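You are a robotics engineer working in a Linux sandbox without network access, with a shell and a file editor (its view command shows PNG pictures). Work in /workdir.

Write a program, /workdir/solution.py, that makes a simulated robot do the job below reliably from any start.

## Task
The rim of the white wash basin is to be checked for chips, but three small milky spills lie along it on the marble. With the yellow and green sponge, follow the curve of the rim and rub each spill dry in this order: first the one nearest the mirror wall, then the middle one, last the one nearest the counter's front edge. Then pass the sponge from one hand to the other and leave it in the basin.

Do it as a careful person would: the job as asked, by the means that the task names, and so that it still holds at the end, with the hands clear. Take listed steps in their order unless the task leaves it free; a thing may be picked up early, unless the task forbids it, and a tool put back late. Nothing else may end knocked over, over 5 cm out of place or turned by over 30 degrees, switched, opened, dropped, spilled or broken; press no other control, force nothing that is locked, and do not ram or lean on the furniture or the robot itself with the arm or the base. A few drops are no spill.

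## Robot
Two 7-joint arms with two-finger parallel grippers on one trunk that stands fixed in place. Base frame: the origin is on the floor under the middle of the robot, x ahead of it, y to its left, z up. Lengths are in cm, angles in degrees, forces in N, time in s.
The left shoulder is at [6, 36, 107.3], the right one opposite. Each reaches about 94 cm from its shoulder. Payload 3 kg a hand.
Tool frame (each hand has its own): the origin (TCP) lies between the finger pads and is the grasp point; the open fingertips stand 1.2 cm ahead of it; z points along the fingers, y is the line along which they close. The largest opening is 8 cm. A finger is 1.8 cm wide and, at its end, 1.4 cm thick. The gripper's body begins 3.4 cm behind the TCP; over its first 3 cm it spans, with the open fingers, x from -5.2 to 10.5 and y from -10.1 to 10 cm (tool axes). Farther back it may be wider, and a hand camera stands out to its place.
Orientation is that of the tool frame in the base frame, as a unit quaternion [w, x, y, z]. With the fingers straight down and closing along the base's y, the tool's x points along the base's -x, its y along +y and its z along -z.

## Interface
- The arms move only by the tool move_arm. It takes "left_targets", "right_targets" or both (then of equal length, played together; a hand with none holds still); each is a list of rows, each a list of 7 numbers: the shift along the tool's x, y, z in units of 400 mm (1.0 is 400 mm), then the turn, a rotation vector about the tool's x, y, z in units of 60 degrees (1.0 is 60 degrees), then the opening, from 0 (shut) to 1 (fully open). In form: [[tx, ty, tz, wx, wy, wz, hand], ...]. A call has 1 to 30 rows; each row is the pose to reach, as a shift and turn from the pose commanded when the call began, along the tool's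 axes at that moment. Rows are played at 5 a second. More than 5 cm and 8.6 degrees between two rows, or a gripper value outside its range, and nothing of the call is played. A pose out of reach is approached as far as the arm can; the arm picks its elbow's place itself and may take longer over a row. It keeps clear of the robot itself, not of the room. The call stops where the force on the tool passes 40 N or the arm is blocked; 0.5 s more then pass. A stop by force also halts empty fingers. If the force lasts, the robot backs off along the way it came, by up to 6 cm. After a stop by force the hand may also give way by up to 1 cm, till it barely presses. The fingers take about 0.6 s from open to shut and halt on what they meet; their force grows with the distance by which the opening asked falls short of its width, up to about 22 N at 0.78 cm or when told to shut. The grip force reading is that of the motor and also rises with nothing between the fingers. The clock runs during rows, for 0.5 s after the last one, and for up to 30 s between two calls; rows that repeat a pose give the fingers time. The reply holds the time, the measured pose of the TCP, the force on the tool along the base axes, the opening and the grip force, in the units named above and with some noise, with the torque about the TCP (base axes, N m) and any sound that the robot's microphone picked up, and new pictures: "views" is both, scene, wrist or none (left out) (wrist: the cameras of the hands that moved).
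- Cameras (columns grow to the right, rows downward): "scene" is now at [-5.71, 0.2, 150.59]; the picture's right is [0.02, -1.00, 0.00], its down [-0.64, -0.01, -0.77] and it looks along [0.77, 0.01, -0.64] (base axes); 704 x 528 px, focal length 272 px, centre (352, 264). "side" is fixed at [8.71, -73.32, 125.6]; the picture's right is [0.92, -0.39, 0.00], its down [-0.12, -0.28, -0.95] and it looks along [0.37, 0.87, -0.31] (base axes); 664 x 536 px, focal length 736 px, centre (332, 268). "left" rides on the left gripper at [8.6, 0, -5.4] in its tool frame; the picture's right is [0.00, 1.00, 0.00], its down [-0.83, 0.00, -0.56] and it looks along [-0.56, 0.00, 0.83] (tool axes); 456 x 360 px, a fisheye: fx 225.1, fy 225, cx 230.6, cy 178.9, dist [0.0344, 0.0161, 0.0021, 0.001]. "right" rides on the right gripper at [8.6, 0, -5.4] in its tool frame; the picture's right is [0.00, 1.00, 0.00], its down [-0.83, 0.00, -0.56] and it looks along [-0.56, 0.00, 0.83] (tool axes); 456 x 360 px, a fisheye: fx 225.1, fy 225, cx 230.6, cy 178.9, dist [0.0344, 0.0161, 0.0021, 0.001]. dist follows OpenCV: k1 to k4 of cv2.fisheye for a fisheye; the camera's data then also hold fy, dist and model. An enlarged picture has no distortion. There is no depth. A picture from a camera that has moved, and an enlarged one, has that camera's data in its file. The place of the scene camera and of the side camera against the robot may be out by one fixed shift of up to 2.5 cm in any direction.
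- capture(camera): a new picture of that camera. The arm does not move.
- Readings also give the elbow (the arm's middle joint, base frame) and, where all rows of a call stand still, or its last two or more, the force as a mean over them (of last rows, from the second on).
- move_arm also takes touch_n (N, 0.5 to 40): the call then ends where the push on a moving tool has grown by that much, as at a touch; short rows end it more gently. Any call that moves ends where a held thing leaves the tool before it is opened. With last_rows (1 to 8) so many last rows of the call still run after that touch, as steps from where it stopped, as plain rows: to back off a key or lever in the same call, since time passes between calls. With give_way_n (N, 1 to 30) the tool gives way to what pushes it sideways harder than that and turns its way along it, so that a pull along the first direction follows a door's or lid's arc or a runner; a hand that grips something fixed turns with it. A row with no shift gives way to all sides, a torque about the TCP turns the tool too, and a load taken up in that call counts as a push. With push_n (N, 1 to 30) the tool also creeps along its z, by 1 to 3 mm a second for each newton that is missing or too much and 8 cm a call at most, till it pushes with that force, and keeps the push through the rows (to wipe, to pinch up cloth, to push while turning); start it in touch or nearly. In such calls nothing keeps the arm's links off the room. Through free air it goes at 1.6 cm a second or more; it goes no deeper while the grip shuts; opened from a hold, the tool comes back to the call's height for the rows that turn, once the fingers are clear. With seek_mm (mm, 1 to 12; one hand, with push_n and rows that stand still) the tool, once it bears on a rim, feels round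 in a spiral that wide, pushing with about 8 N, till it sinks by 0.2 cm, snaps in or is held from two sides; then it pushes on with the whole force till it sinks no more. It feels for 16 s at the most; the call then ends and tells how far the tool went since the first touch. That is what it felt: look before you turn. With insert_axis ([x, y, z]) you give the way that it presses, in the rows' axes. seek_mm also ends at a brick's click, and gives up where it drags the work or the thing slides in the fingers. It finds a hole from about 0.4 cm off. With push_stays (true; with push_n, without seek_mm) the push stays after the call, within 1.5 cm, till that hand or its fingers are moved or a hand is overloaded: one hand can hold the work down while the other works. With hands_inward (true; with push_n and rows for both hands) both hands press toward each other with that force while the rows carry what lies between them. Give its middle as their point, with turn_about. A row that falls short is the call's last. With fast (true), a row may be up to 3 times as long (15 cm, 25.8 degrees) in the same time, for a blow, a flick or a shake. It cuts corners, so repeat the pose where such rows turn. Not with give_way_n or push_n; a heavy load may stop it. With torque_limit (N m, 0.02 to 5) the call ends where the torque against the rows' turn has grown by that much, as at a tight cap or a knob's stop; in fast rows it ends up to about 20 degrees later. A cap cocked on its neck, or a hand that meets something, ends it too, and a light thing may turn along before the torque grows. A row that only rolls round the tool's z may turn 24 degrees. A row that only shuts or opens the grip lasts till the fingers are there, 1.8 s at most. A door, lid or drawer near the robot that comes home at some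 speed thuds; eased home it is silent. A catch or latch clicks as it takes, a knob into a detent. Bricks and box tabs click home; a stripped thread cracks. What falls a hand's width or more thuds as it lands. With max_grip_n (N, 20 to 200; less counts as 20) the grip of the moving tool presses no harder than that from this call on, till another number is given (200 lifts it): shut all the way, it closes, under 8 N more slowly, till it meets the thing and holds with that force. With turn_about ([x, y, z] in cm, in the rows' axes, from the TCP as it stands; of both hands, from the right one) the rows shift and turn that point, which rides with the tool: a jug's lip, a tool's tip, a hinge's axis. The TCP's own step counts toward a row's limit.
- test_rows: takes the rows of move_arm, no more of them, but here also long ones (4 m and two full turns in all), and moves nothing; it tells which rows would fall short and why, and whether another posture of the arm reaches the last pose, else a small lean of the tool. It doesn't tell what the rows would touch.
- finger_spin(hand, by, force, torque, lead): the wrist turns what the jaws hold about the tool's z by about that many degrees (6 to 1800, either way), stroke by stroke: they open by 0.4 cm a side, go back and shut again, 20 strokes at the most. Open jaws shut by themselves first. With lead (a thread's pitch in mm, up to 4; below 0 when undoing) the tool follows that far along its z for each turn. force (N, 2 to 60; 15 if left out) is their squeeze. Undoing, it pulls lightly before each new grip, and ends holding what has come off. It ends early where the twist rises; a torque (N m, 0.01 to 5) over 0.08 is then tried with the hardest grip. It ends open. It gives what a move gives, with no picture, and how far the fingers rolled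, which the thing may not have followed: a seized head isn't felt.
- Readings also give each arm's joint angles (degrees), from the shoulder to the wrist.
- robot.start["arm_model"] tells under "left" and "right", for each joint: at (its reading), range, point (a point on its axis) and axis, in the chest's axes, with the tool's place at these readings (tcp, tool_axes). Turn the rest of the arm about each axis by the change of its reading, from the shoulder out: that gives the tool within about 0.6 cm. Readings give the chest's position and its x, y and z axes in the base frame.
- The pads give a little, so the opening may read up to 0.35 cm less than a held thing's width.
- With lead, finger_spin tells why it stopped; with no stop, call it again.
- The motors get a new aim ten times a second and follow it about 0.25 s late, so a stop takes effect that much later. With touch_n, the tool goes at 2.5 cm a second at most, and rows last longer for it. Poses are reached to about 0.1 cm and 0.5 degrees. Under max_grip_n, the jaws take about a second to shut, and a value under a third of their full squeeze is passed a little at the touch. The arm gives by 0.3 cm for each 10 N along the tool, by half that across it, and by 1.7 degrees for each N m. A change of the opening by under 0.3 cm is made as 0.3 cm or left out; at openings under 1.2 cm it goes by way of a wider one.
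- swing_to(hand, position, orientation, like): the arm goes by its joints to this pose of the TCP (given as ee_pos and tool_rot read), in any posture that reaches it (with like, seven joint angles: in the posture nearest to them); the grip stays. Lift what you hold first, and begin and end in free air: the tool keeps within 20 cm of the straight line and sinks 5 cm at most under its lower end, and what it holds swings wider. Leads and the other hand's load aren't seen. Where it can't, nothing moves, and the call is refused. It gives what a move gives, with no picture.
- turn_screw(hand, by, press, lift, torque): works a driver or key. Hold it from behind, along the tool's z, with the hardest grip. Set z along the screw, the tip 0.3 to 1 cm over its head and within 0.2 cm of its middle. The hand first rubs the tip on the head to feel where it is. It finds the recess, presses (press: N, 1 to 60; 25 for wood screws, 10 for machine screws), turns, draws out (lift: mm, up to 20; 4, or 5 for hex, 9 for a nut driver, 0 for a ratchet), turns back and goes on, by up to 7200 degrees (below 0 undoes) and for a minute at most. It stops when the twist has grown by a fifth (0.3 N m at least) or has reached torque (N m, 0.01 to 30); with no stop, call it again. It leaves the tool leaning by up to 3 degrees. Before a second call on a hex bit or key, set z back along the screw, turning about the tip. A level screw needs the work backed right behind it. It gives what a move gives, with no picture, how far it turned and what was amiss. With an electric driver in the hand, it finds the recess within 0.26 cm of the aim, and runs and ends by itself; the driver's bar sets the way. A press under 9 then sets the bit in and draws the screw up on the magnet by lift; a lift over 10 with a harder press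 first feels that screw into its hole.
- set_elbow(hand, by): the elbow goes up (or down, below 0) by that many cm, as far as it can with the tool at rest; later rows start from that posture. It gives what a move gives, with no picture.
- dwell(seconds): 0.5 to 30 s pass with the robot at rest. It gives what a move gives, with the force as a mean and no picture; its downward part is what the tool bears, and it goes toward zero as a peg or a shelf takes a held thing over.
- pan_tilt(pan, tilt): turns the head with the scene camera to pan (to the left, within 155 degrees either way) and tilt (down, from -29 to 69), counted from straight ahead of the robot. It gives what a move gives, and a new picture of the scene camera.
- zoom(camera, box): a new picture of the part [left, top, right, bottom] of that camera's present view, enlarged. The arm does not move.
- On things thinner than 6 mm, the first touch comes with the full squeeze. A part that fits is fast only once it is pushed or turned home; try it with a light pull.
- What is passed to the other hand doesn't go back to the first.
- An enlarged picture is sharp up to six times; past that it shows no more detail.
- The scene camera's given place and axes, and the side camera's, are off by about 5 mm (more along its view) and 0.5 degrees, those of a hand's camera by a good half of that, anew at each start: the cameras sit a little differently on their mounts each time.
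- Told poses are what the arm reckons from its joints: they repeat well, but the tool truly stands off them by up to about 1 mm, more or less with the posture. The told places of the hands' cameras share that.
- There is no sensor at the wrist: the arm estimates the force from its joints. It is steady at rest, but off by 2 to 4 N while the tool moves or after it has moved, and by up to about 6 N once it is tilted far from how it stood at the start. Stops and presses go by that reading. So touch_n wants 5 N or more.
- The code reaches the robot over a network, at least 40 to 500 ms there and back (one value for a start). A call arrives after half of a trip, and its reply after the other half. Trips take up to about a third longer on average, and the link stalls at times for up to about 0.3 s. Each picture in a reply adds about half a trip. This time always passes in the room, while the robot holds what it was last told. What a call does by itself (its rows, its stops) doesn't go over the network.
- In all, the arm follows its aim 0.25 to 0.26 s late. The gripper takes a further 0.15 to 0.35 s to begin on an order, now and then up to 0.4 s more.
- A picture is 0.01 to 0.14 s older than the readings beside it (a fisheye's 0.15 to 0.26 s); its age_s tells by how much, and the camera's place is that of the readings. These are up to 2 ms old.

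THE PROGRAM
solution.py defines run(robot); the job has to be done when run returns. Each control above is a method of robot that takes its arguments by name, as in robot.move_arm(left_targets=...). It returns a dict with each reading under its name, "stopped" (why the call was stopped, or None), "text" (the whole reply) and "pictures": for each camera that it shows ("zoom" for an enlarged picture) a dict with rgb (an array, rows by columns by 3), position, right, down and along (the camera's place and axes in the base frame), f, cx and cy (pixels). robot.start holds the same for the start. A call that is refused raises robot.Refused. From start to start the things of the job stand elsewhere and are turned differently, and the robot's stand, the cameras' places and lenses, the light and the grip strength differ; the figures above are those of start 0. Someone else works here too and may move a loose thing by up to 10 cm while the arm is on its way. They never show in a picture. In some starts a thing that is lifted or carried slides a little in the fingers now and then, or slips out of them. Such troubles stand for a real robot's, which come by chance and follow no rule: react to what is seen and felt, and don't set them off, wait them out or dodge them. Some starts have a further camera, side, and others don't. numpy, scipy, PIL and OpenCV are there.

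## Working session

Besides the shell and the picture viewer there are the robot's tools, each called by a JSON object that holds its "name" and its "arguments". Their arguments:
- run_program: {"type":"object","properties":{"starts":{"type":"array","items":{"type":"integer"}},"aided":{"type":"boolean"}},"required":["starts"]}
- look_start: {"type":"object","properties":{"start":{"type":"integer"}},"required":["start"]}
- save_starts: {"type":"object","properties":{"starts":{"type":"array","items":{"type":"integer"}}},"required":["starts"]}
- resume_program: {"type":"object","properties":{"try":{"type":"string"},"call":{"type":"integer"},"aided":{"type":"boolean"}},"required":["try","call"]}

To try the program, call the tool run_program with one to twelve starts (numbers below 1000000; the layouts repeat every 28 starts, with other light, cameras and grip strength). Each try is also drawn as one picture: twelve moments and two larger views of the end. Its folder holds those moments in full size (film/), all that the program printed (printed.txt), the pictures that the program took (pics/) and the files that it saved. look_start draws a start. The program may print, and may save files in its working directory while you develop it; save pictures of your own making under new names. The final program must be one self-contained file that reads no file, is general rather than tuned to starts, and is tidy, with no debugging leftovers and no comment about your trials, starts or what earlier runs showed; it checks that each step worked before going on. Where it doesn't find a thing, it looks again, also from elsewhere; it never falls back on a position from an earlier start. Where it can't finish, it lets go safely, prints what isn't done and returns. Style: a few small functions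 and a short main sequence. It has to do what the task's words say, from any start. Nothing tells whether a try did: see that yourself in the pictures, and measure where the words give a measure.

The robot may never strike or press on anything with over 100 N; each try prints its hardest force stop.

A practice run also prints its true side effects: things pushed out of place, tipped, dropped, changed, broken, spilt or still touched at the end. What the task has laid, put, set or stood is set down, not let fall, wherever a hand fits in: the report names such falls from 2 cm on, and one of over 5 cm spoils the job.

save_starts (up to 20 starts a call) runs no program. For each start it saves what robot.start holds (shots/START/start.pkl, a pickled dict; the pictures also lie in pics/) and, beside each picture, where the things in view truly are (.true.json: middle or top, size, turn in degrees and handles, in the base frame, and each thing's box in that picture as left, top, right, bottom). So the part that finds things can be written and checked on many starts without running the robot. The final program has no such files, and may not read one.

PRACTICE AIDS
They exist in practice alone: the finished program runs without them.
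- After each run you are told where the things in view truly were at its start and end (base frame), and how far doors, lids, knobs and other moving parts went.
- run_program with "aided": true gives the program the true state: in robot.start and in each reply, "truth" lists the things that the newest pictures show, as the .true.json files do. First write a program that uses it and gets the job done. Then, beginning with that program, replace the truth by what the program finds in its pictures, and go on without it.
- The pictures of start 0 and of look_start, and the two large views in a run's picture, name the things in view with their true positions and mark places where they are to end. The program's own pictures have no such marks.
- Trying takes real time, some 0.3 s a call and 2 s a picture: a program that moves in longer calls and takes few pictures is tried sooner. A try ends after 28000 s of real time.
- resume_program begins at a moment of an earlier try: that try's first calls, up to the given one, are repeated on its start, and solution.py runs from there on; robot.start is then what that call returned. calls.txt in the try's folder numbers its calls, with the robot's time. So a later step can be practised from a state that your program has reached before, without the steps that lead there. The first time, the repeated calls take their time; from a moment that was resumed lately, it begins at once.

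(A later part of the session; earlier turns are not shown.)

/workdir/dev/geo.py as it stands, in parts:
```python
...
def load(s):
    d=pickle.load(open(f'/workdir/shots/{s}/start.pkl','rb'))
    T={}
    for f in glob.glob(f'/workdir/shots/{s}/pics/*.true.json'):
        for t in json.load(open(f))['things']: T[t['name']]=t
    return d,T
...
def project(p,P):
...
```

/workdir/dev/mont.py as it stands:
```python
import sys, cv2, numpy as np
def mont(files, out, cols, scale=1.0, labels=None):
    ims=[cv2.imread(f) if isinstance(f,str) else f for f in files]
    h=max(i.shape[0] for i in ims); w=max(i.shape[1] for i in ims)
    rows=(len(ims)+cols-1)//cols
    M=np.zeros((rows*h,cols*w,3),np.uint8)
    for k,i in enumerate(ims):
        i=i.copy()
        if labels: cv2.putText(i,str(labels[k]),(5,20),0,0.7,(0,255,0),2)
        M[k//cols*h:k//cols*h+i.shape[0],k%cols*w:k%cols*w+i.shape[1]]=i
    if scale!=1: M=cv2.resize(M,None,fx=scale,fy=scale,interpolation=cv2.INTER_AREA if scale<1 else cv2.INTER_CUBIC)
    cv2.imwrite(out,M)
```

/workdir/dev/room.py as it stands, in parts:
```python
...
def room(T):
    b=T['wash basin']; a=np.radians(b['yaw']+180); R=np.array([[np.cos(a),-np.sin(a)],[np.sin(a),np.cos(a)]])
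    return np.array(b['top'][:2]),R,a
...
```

View /workdir/start0/pics/000_scene.png

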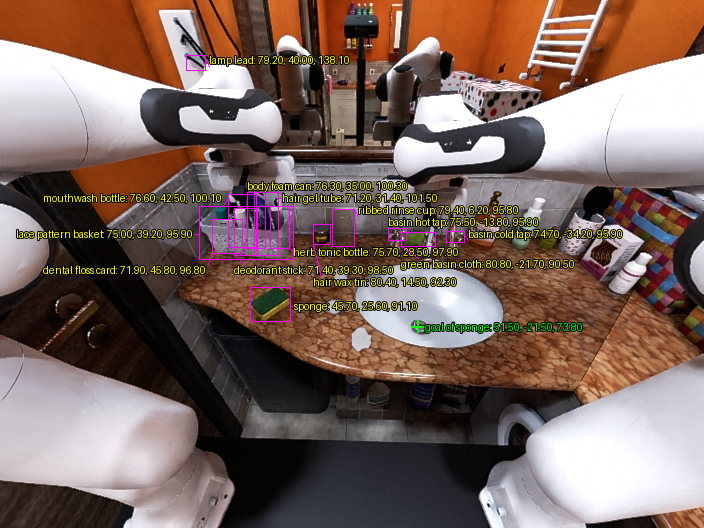

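```bash
cd /workdir; cat > dev/t.py <<'E'
import sys; sys.path.insert(0,'/workdir/dev')
from geo import *; from mont import mont; from room import room
np.set_printoptions(precision=1,suppress=True,linewidth=200)
for s in range(28):
    d,T=load(s); o,R,a=room(T)
    print(s,'o',o,round(np.degrees(a)),'L',d['left_ee_pos'],'R',d['right_ee_pos'],d['head pan, tilt'],list(d['pictures']), np.array(T['sponge']['centre']))
fs=[]
for s in (1,5,6):
    fs+= [f'shots/{s}/pics/000_{c}.png' for c in ('scene','left','right')]
mont(fs,'dev/m1.png',3,0.9)
E
python3 dev/t.py; cat shots/0/pics/000_left.true.json | head -c 2500
```

```text
0 o [ 51.5 -21.5] 0 L [55.56, 25.55, 118.4] R [53.24, -15.14, 113.97] [1.1, 40.0] ['scene', 'right', 'left', 'side'] [45.7 25.6 91.1]
1 o [ 56.5 -21.5] 360 L [57.13, 32.25, 114.51] R [49.89, -17.23, 120.64] [-2.9, 44.3] ['scene', 'right', 'left', 'side'] [48.4 24.6 91.1]
2 o [ 61.5 -21.5] 0 L [57.2, 33.36, 118.47] R [57.75, -28.69, 110.69] [6.8, 43.4] ['scene', 'right', 'left', 'side'] [50.1 18.1 91.1]
3 o [ 56.5 -21.5] 360 L [45.58, 27.5, 113.73] R [50.38, -17.0, 113.58] [3.9, 40.8] ['scene', 'right', 'left', 'side'] [52.8 24.4 91.1]
4 o [ 56.5 -26.5] 360 L [54.09, 17.38, 118.65] R [46.94, -27.05, 116.58] [-17.7, 56.5] ['scene', 'right', 'left', 'side'] [64.5 16.7 91.1]
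5 o [62.2 24.8] 45 L [36.05, 41.69, 111.95] R [48.4, 3.18, 116.94] [35.6, 37.0] ['scene', 'right', 'left', 'side'] [27.5 53.5 91.1]
6 o [ 61.5 -21.5] 360 L [52.64, 29.76, 111.37] R [63.33, -25.35, 118.1] [-6.8, 32.4] ['scene', 'right', 'left', 'side'] [69.4 19.4 91.1]
7 o [ 61.5 -21.5] 0 L [56.94, 28.86, 115.66] R [47.0, -21.93, 111.88] [14.0, 52.3] ['scene', 'right', 'left', 'side'] [69.7 26.  91.1]
8 o [ 56.5 -21.5] 360 L [60.19, 34.88, 117.27] R [56.28, -18.03, 116.58] [-12.1, 53.0] ['scene', 'right', 'left', 'side'] [63.6 17.8 91.1]
9 o [ 56.5 -21.5] 360 L [60.07, 27.86, 112.15] R [51.12, -18.48, 110.29] [-12.3, 50.2] ['scene', 'right', 'left', 'side'] [53.2 24.  91.1]
10 o [ 56.5 -26.5] 0 L [49.92, 16.75, 116.95] R [48.83, -25.52, 118.22] [-2.2, 42.5] ['scene', 'right', 'left', 'side'] [62.7 21.  91.1]
11 o [ 56.5 -21.5] 360 L [54.88, 29.61, 111.03] R [58.94, -24.79, 113.23] [0.7, 53.2] ['scene', 'right', 'left', 'side'] [59.3 24.6 91.1]
12 o [ 51.5 -21.5] 360 L [55.49, 26.35, 119.31] R [51.71, -18.8, 120.94] [5.9, 52.8] ['scene', 'right', 'left', 'side'] [48.7 27.  91.1]
13 o [ 56.5 -21.5] 0 L [49.5, 19.43, 120.09] R [54.41, -17.59, 114.9] [8.3, 38.6] ['scene', 'right', 'left', 'side'] [50.8 24.6 91.1]
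14 o [ 56.5 -21.5] 360 L [49.05, 22.05, 113.15] R [45.63, -16.49, 114.96] [6.2, 38.9] ['scene', 'right', 'left', 'side'] [52.1 23.8 91.1]
15 o [ 56.5 -21.5] 360 L [46.78, 26.75, 118.92] R [52.44, -21.96, 113.53] [8.6, 37.1] ['scene', 'right', 'left', 'side'] [63.4 18.6 91.1]
16 o [ 56.5 -21.5] 0 L [52.9, 22.97, 117.13] R [46.83, -12.58, 115.87] [-11.9, 55.9] ['scene', 'right', 'left', 'side'] [55.  20.9 91.1]
17 o [ 51.5 -21.5] 360 L [60.85, 25.31, 117.37] R [56.58, -22.92, 121.04] [-10.3, 50.5] ['scene', 'right', 'left', 'side'] [47.2 22.2 91.1]
18 o [ 56.5 -26.5] 360 L [56.01, 26.36, 113.69] R [51.91, -21.48, 119.5] [-7.7, 37.4] ['scene', 'right', 'left', 'side'] [51.  22.8 91.1]
19 o [ 56.5 -21.5] 360 L [47.47, 20.74, 112.26] R [44.3, -19.57, 116.65] [-5.6, 55.3] ['scene', 'right', 'left', 'side'] [52.5 22.8 91.1]
20 o [ 61.5 -26.5] 360 L [50.04, 21.95, 118.53] R [60.28, -26.24, 115.89] [-3.1, 51.1] ['scene', 'right', 'left', 'side'] [58.1 13.1 91.1]
21 o [ 56.5 -26.5] 360 L [49.05, 17.65, 120.45] R [47.32, -26.3, 112.53] [3.0, 36.6] ['scene', 'right', 'left', 'side'] [57.3 17.8 91.1]
22 o [ 61.5 -26.5] 360 L [62.31, 28.2, 113.53] R [58.09, -31.98, 120.82] [-2.9, 51.1] ['scene', 'right', 'left', 'side'] [51.4 19.  91.1]
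23 o [ 56.5 -26.5] 360 L [49.06, 15.2, 120.98] R [47.93, -20.19, 114.54] [3.5, 41.7] ['scene', 'right', 'left', 'side'] [51.7 18.8 91.1]
24 o [ 61.5 -21.5] 360 L [54.6, 29.42, 118.2] R [60.06, -16.16, 120.96] [9.8, 34.4] ['scene', 'right', 'left', 'side'] [52.9 21.7 91.1]
25 o [ 56.5 -26.5] 360 L [48.81, 17.45, 112.17] R [52.19, -19.03, 119.3] [-6.8, 38.3] ['scene', 'right', 'left', 'side'] [54.7 21.2 91.1]
26 o [ 56.5 -26.5] 360 L [58.57, 20.25, 114.75] R [57.88, -21.99, 121.23] [-1.9, 47.9] ['scene', 'right', 'left', 'side'] [62.8 21.7 91.1]
27 o [ 56.5 -26.5] 360 L [63.8, 19.42, 113.37] R [48.54, -19.29, 115.87] [-5.0, 39.3] ['scene', 'right', 'left', 'side'] [64.3 12.6 91.1]
{"time_s": 0.0, "things": [{"name": "sponge", "centre": [45.7, 25.6, 91.1], "corners": [[47.1, 20.4, 91.2], [51.0, 24.9, 89.8], [44.3, 30.8, 89.8], [40.4, 26.3, 89.8]], "top_z": 92.7, "box": [185, -8, 273, 74]}, {"name": "wash basin", "top": [51.5, -21.5, 73.8], "size": [15.7, 19.4], "yaw": -180.0}, {"name": "hair gel tube", "centre": [71.2, 31.4, 101.5], "size": [6.6, 4.6, 23.2], "yaw": -135.0, "tilt": 0, "foot_top_z": [89.9, 113.1], "box": [246, 179, 304, 318]}, {"name": "basin hot tap", "centre": [75.5, -13.8, 95.9], "handles": [[75.5, -13.8, 96.1]], "moves": "turns", "axis": [0.0, 0.0, 1.0], "pivot": [75.5, -13.8, 89.5], "now": 0.0, "shut_open": [0.0, 180.0], "box": [33, 204, 59, 230]}, {"name": "herb tonic bottle", "centre": [75.7, 28.5, 97.9], "size": [4.0, 3.9, 16.0], "yaw": -110.0, "tilt": 0, "foot_top_z": [89.9, 105.9], "box": [234, 197, 261, 283]}, {"name": "deodorant stick", "centre": [71.4, 39.3, 98.5], "size": [3.6, 3.5, 17.2], "yaw": -110.0, "tilt": 0, "foot_top_z": [89.9, 107.1], "box": [291, 180, 342, 252]}, {"name": "body foam can", "centre": [76.3, 35.0, 100.3], "size": [5.8, 5.7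, 20.8], "yaw": -110.0, "tilt": 0, "foot_top_z": [89.9, 110.7], "box": [276, 197, 325, 313]}, {"name": "basin plug rod", "centre": [75.4, -24.3, 95.8], "handles": [[75.4, -24.3, 95.9]], "moves": "slides", "axis": [0.0, 0.0, 1.0], "now": -0.0, "shut_open": [0.0, 2.0], "box": [12, 207, 22, 218]}, {"name": "mouthwash bottle", "centre": [76.6, 42.5, 100.1], "size": [6.8, 4.2, 20.5], "yaw": -100.0, "tilt": 0, "foot_top_z": [89.9, 110.4], "box": [296, 200, 358, 271]}, {"name": "lamp lead", "centre": [79.2, 40.0, 138.1], "corners": [[78.1, 35.0, 133.0], [81.8, 46.0, 138.0], [81.8, 46.0, 147.0], [78.1, 35.0, 133.0]], "top_z": 147.0}, {"name": "lace pattern basket", "centre": [75.0, 39.2, 95.9], "size": [13.5, 28.5, 12.8], "yaw": 173.0, "tilt": 0, "foot_top_z": [89.5, 102.3], "box": [218, 170, 402, 281]}, {"name": "basin cold tap", "centre": [74.7, -34.2, 95.9], "handles": [[74.7, -34.2, 96.1]], "moves": "turns", "axis": [0.0, 0.0, 1.0], "pivot": [74.7, -34.2, 89.5], "now": 0.0, "shut_open": [0.0, 180.0], "box": [-19, 197, 2, 221]}, {"name": "dental floss card", "centre": [71.9, 45.8, 96.8], "size": [7.2, 1.7, 13.8], "yaw": -95.0, "tilt": 0, "foot_top_z": [89.9, 103.7], "box": [319, 185, 383, 244]}, {"name": "green basin cloth", "centre": [80.8, -21.7, 90.5], "corners": [[78.0, -28.9, 91.2], [83.1, -28.7, 91.6], [83.0, -14.7, 90.7], [77.4, -15.5, 91.0]], "top_z": 92.3, "ow
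```

View /workdir/dev/m1.png

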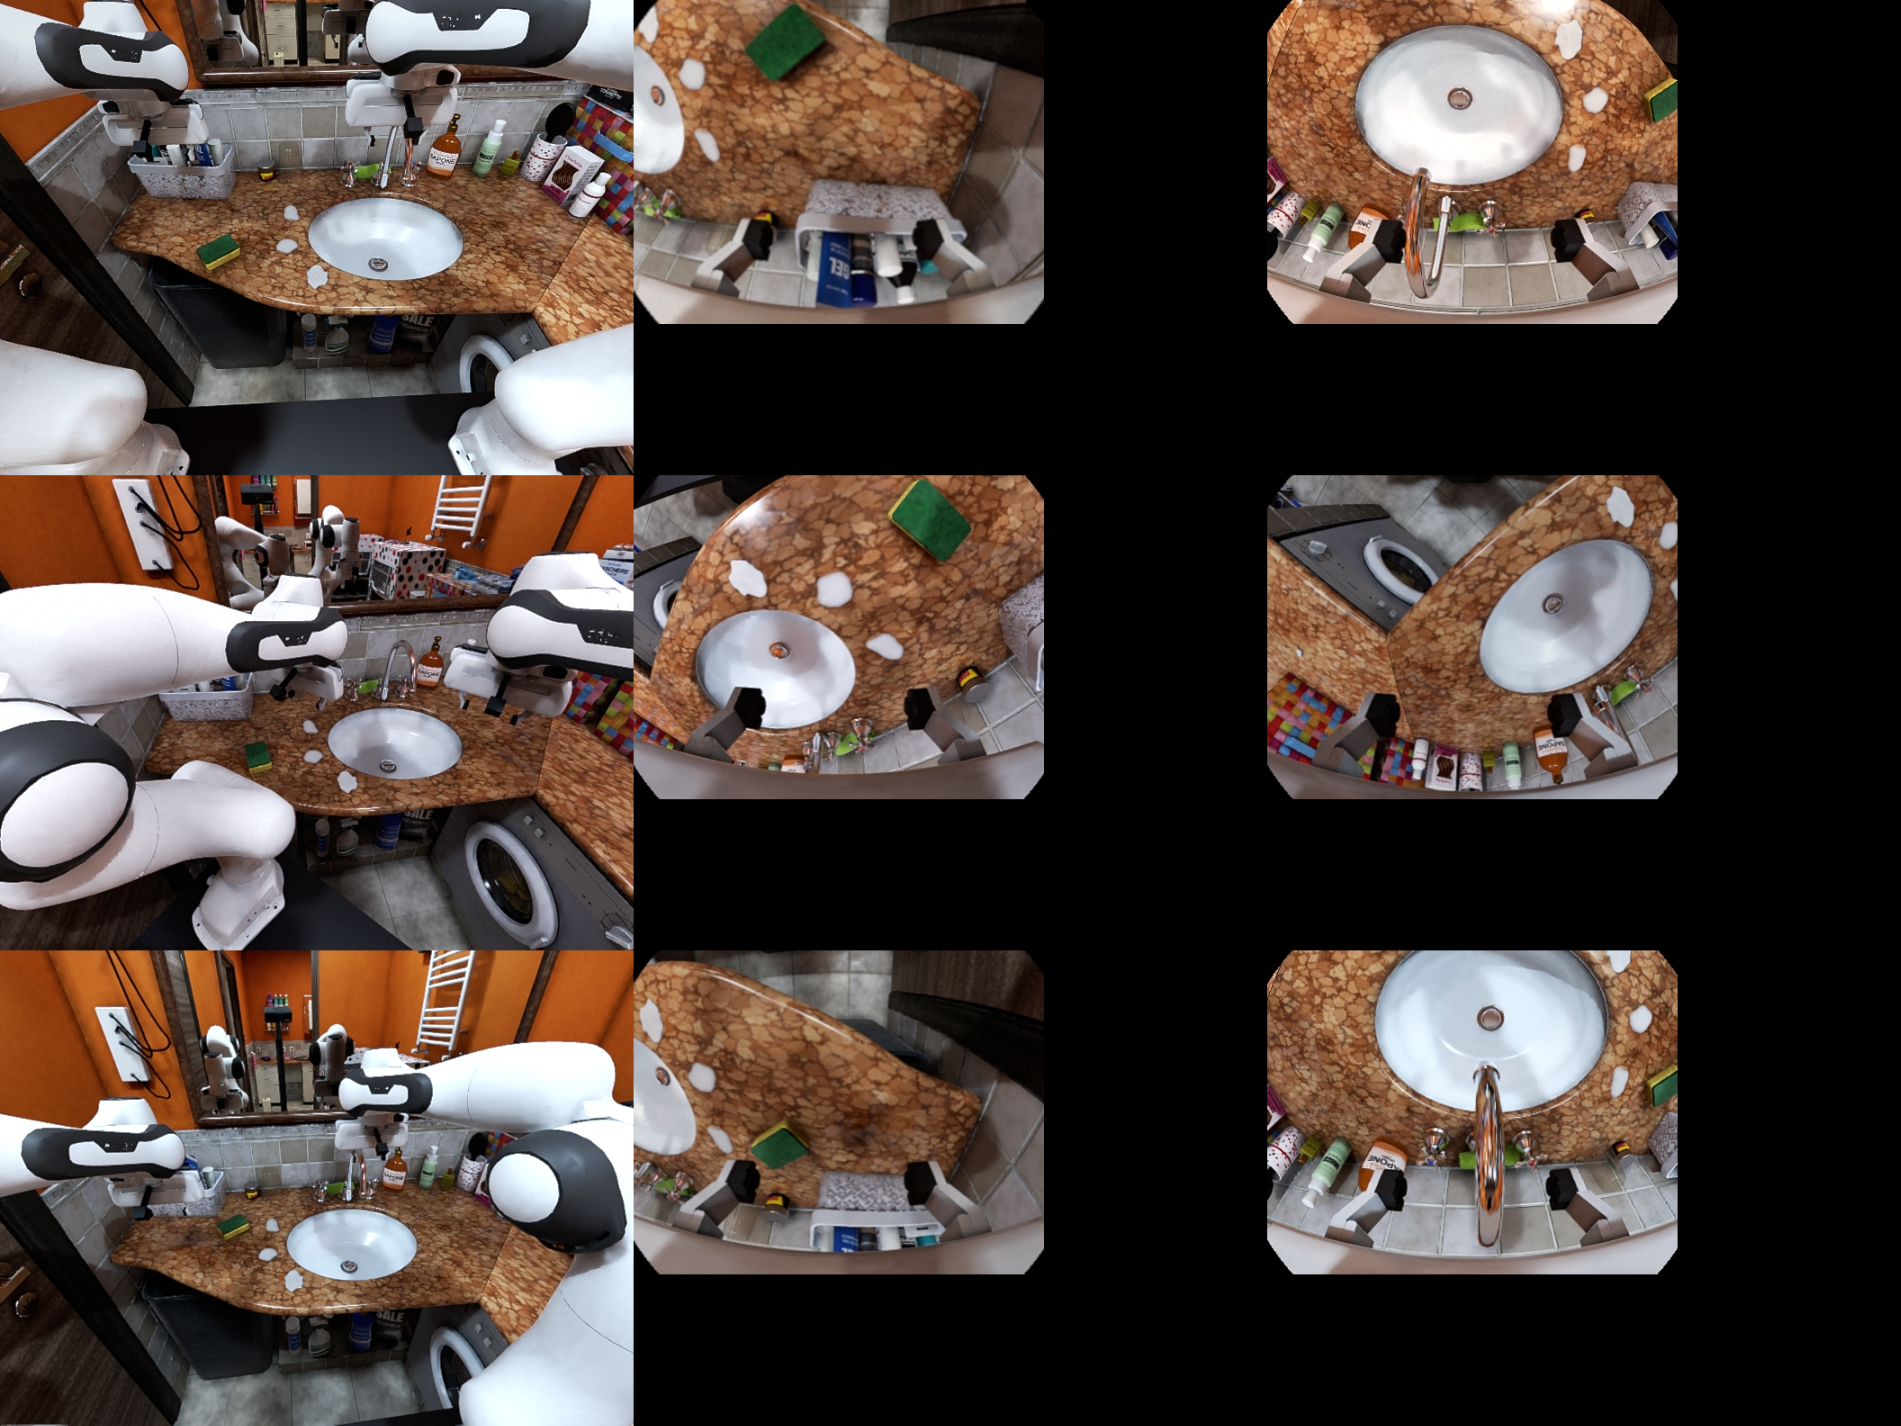

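```bash
cd /workdir; grep -h "^rub" runs/008_start0/printed.txt | cut -c1-260; python3 - <<'E'
import pickle
d=pickle.load(open('/workdir/shots/0/start.pkl','rb'))
print(d['arm_model']['left']); print(d['arm_model']['right']); print({k:(type(v),getattr(v,'shape',v)) for k,v in d['pictures']['left'].items()})
E
cat > dev/t.py <<'E'
import sys; sys.path.insert(0,'/workdir/dev')
from geo import *; from mont import mont; from room import room
np.set_printoptions(precision=2,suppress=True,linewidth=200)
def samp(p,P):
    uv=project(p,P); h,w=p['rgb'].shape[:2]
    ok=(uv[:,0]>25)&(uv[:,0]<w-25)&(uv[:,1]>3)&(uv[:,1]<(225 if 'dist' in p else h-3))
    im=cv2.GaussianBlur(p['rgb'].astype(np.float32),(0,0),.8)
    return im[uv[ok,1].round().astype(int),uv[ok,0].round().astype(int)]
for s in range(40):
    d,T=load(s); o,R,a=room(T)
    W=lambda xy,z:np.c_[xy@R.T+o,np.full(len(xy),z)]
    g=np.mgrid[-1:1:40j,-1:1:40j].reshape(2,-1).T
    out=f'{s:2d}'
    for c in ('left','right'):
        p=d['pictures'][c]
        m=np.vstack([samp(p,W(g*[10,1.5]+[0,33.5],89.5)),samp(p,W(g*[4,12]+[20,22],89.5))[:0],samp(p,W(g*[8,4]+[0,58],89.5)),samp(p,W(g*[8,4]+[0,-30],89.5))])
        sp=np.vstack([samp(p,W(g*.9+q,89.5)) for q in ([9,26.8],[-5.2,27.8],[-15.5,19.8])])
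        f=lambda v,q:np.percentile(v[:,2]/(v[:,0]+1),q) if len(v) else np.full(len(q),np.nan)
        h=lambda v,q:np.percentile(v[:,1]/(v[:,0]+1),q) if len(v) else np.full(len(q),np.nan)
        out+=f' | {c[0]} marble B/R {f(m,[50,99.5])} G/R {h(m,[50,99.5])} spill {f(sp,[3,50])}'
    print(out)
E
python3 dev/t.py
```

```text
rub t 20.4 left p [60.45, 5.21, 91.19] q [0.001, 0.087, 0.996, 0.003] F [-3.2, 0.5, 4.3] o 3.88 g 7.8 J [21.3, 24.5, 8.7, 109.9, -5.4, 46.0, 23.0]   left joints allow a turn about the tool's z of: [260.0, -130.0]
rub t 33.1 left p [46.29, 6.25, 91.1] q [0.0, -0.086, 0.996, 0.002] F [-3.8, -2.6, 6.2] o 3.88 g 8.1 J [25.0, 6.7, 11.3, 136.8, -2.4, 36.7, 48.1]   left joints allow a turn about the tool's z of: [260.0, -70.0]
rub t 46.1 left p [35.97, -1.78, 91.05] q [0.005, -0.301, 0.954, -0.002] F [-3.2, -3.9, 5.3] o 3.88 g 7.4 J [31.3, 4.1, 20.1, 140.9, -3.1, 34.9, 88.8]   left joints allow a turn about the tool's z of: [300.0, -30.0]
{'at': [5.94, -10.06, 5.51, 113.2, 0.94, 76.89, 11.12], 'range': [[-164.0, 164.0], [-99.0, 99.0], [-164.0, 164.0], [6.0, 174.0], [-164.0, 164.0], [-33.0, 179.0], [-209.0, 119.0]], 'point': [[6.0, 36.0, 0.0], [6.0, 36.0, 0.0], [0.51, 36.57, 31.11], [8.47, 34.95, 32.55], [46.97, 27.22, 31.82], [46.97, 27.22, 31.82], [55.59, 25.53, 21.11]], 'axis': [[0.0, 0.0, -1.0], [0.1035, 0.9946, 0.0], [0.1738, -0.0181, -0.9846], [0.197, 0.9803, 0.0168], [-0.9553, 0.1881, 0.2281], [0.1933, 0.9811, 0.0007], [0.0011, -0.001, 1.0]], 'slides': [False, False, False, False, False, False, False], 'tcp': [55.58, 25.54, 11.11], 'tool_axes': [[-1.0, 0.0004, 0.0011], [0.0004, 1.0, 0.001], [-0.0011, 0.001, -1.0]]}
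{'at': [17.76, -7.83, 5.77, 117.32, 0.84, 70.48, 23.23], 'range': [[-164.0, 164.0], [-99.0, 99.0], [-164.0, 164.0], [6.0, 174.0], [-164.0, 164.0], [-33.0, 179.0], [-209.0, 119.0]], 'point': [[6.0, -36.0, 0.0], [6.0, -36.0, 0.0], [1.9, -37.31, 31.31], [9.39, -34.04, 32.42], [45.15, -18.59, 27.36], [45.15, -18.59, 27.36], [53.23, -15.13, 16.66]], 'axis': [[0.0, 0.0, 1.0], [-0.305, 0.9524, 0.0], [-0.1297, -0.0416, 0.9907], [-0.3982, 0.9172, -0.0137], [0.8663, 0.3712, -0.3343], [-0.3938, 0.9192, 0.0001], [-0.0001, 0.0001, -1.0]], 'slides': [False, False, False, False, False, False, False], 'tcp': [53.23, -15.13, 6.66], 'tool_axes': [[-1.0, 0.0007, 0.0001], [0.0007, 1.0, 0.0001], [-0.0001, 0.0001, -1.0]]}
{'position': (<class 'numpy.ndarray'>, (3,)), 'right': (<class 'numpy.ndarray'>, (3,)), 'down': (<class 'numpy.ndarray'>, (3,)), 'along': (<class 'numpy.ndarray'>, (3,)), 'f': (<class 'float'>, 225.1), 'cx': (<class 'float'>, 230.6), 'cy': (<class 'float'>, 178.9), 'fy': (<class 'float'>, 225.0), 'dist': (<class 'numpy.ndarray'>, (4,)), 'model': (<class 'str'>, 'fisheye'), 'age_s': (<class 'float'>, 0.198), 'rgb': (<class 'numpy.ndarray'>, (360, 456, 3))}
 0 | l marble B/R [0.46 0.72] G/R [0.67 0.83] spill [1.08 1.09] | r marble B/R [0.42 0.62] G/R [0.63 0.79] spill [1.07 1.08]
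 1 | l marble B/R [0.4  0.87] G/R [0.64 0.92] spill [0.95 0.98] | r marble B/R [0.34 0.54] G/R [0.58 0.75] spill [0.82 0.93]
 2 | l marble B/R [0.42 1.11] G/R [0.64 1.63] spill [0.95 1.  ] | r marble B/R [0.4  0.59] G/R [0.62 0.77] spill [1.05 1.06]
 3 | l marble B/R [0.41 0.6 ] G/R [0.63 0.76] spill [0.78 1.06] | r marble B/R [0.4  0.65] G/R [0.63 0.82] spill [1.09 1.11]
 4 | l marble B/R [0.39 0.74] G/R [0.61 0.82] spill [0.87 0.98] | r marble B/R [0.39 0.56] G/R [0.62 0.75] spill [1.02 1.04]
 5 | l marble B/R [0.42 0.6 ] G/R [0.62 0.78] spill [1.02 1.03] | r marble B/R [nan nan] G/R [nan nan] spill [1.02 1.06]
 6 | l marble B/R [0.38 1.26] G/R [0.61 1.82] spill [1. 1.] | r marble B/R [0.42 0.62] G/R [0.65 0.83] spill [1.04 1.07]
 7 | l marble B/R [0.44 1.12] G/R [0.65 1.01] spill [1.07 1.08] | r marble B/R [0.55 0.78] G/R [0.74 0.88] spill [1.31 1.33]
 8 | l marble B/R [0.45 1.36] G/R [0.68 2.46] spill [0.99 1.  ] | r marble B/R [0.42 0.61] G/R [0.65 0.79] spill [1.   1.04]
 9 | l marble B/R [0.42 0.74] G/R [0.66 0.89] spill [0.81 1.03] | r marble B/R [0.41 0.63] G/R [0.64 0.82] spill [1.04 1.05]
10 | l marble B/R [0.43 0.87] G/R [0.66 0.89] spill [1.02 1.08] | r marble B/R [0.38 0.55] G/R [0.61 0.76] spill [0.95 1.  ]
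11 | l marble B/R [0.38 0.82] G/R [0.6  0.87] spill [0.95 0.98] | r marble B/R [0.39 0.55] G/R [0.61 0.76] spill [0.59 1.  ]
12 | l marble B/R [0.38 0.57] G/R [0.62 0.79] spill [0.64 0.99] | r marble B/R [0.33 0.52] G/R [0.58 0.74] spill [0.83 0.96]
13 | l marble B/R [0.42 0.91] G/R [0.65 0.95] spill [1.01 1.03] | r marble B/R [0.41 0.6 ] G/R [0.63 0.78] spill [1.03 1.03]
14 | l marble B/R [0.47 1.04] G/R [0.69 0.92] spill [1.16 1.19] | r marble B/R [0.41 0.63] G/R [0.64 0.8 ] spill [1.07 1.08]
15 | l marble B/R [0.39 1.07] G/R [0.63 1.55] spill [0.98 0.99] | r marble B/R [0.35 0.55] G/R [0.6  0.76] spill [0.98 0.99]
16 | l marble B/R [0.41 0.79] G/R [0.63 0.89] spill [0.96 1.01] | r marble B/R [0.41 0.62] G/R [0.62 0.79] spill [1.03 1.04]
17 | l marble B/R [0.41 0.57] G/R [0.63 0.78] spill [0.95 1.  ] | r marble B/R [0.39 0.59] G/R [0.62 0.77] spill [1.   1.02]
18 | l marble B/R [0.38 0.86] G/R [0.62 0.91] spill [0.75 0.95] | r marble B/R [0.38 0.59] G/R [0.62 0.78] spill [0.99 1.  ]
19 | l marble B/R [0.39 0.56] G/R [0.62 0.75] spill [1.03 1.04] | r marble B/R [0.36 0.56] G/R [0.6  0.76] spill [0.85 1.03]
20 | l marble B/R [0.37 1.18] G/R [0.62 2.68] spill [0.89 0.98] | r marble B/R [0.32 0.49] G/R [0.57 0.72] spill [0.92 0.97]
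21 | l marble B/R [0.42 0.97] G/R [0.66 0.97] spill [1.05 1.06] | r marble B/R [0.39 0.58] G/R [0.62 0.77] spill [1.01 1.02]
22 | l marble B/R [0.45 0.66] G/R [0.68 0.84] spill [0.97 1.06] | r marble B/R [0.39 0.61] G/R [0.62 0.8 ] spill [0.92 0.98]
23 | l marble B/R [0.38 0.61] G/R [0.6  0.78] spill [0.97 1.  ] | r marble B/R [0.44 0.66] G/R [0.64 0.81] spill [1.11 1.12]
24 | l marble B/R [0.39 1.02] G/R [0.61 0.93] spill [0.9  0.95] | r marble B/R [0.39 0.58] G/R [0.61 0.74] spill [0.93 1.02]
25 | l marble B/R [0.38 0.92] G/R [0.6  0.91] spill [0.95 1.  ] | r marble B/R [0.39 0.6 ] G/R [0.62 0.79] spill [1.   1.01]
26 | l marble B/R [0.44 0.79] G/R [0.66 0.85] spill [0.9  1.05] | r marble B/R [0.4  0.61] G/R [0.63 0.79] spill [1.05 1.07]
27 | l marble B/R [0.41 1.44] G/R [0.65 2.92] spill [0.98 1.02] | r marble B/R [0.33 0.54] G/R [0.56 0.73] spill [0.82 0.89]
28 | l marble B/R [0.42 0.81] G/R [0.64 0.89] spill [1.02 1.04] | r marble B/R [0.37 0.59] G/R [0.6  0.77] spill [0.97 1.  ]
29 | l marble B/R [0.39 0.55] G/R [0.61 0.74] spill [0.98 0.98] | r marble B/R [0.38 0.58] G/R [0.61 0.76] spill [0.86 1.01]
30 | l marble B/R [0.33 0.49] G/R [0.57 0.72] spill [0.96 0.97] | r marble B/R [0.3  0.48] G/R [0.54 0.7 ] spill [0.91 0.94]
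31 | l marble B/R [0.4  0.64] G/R [0.65 0.82] spill [0.92 1.  ] | r marble B/R [0.35 0.54] G/R [0.58 0.75] spill [0.93 0.94]
32 | l marble B/R [0.28 0.61] G/R [0.52 0.74] spill [0.74 0.81] | r marble B/R [0.34 0.5 ] G/R [0.58 0.7 ] spill [0.95 0.98]
33 | l marble B/R [0.4  0.57] G/R [0.63 0.76] spill [0.96 0.98] | r marble B/R [0.41 0.51] G/R [0.64 0.72] spill [0.91 1.05]
34 | l marble B/R [0.43 0.64] G/R [0.65 0.79] spill [1.07 1.09] | r marble B/R [0.46 0.71] G/R [0.67 0.85] spill [1.06 1.07]
35 | l marble B/R [0.4  0.61] G/R [0.63 0.79] spill [0.69 1.  ] | r marble B/R [0.38 0.98] G/R [0.6  1.39] spill [0.96 1.03]
36 | l marble B/R [0.42 1.42] G/R [0.63 2.43] spill [1.03 1.04] | r marble B/R [0.37 0.57] G/R [0.61 0.78] spill [0.9  1.03]
37 | l marble B/R [0.46 0.67] G/R [0.66 0.82] spill [1.   1.04] | r marble B/R [0.4  0.61] G/R [0.62 0.78] spill [1.01 1.02]
38 | l marble B/R [0.38 0.82] G/R [0.61 0.88] spill [0.97 0.99] | r marble B/R [0.36 0.75] G/R [0.6  1.05] spill [0.97 0.98]
39 | l marble B/R [0.4 0.8] G/R [0.63 0.88] spill [0.95 0.97] | r marble B/R [0.37 0.56] G/R [0.6  0.76] spill [0.99 1.  ]
```

```bash
cd /workdir; ls runs/008_start0/pics | grep png | tr '\n' ' '; python3 - <<'E'
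import sys,glob; sys.path.insert(0,'/workdir/dev')
from mont import mont
fs=sorted(glob.glob('runs/008_start0/pics/*left.png')+glob.glob('runs/008_start0/pics/*right.png'))
print(len(fs))
fs=fs[2:6]+fs[-20:]
mont(fs,'dev/m1.png',6,0.72,[f.split('/')[-1][:-4] for f in fs])
E
```

```text
000_left.png 000_right.png 000_scene.png 000_side.png 005_left.png 006_left.png 011_left.png 013_zoom.png 015_left.png 016_zoom.png 021_left.png 023_zoom.png 025_left.png 026_zoom.png 031_left.png 033_zoom.png 035_left.png 036_zoom.png 038_left.png 038_scene.png 041_right.png 041_scene.png 042_right.png 043_right.png 043_scene.png 044_zoom.png 045_right.png 046_left.png 047_left.png 047_scene.png 049_right.png 049_scene.png 052_right.png 053_right.png 055_right.png 056_right.png 058_right.png 058_scene.png 23
```

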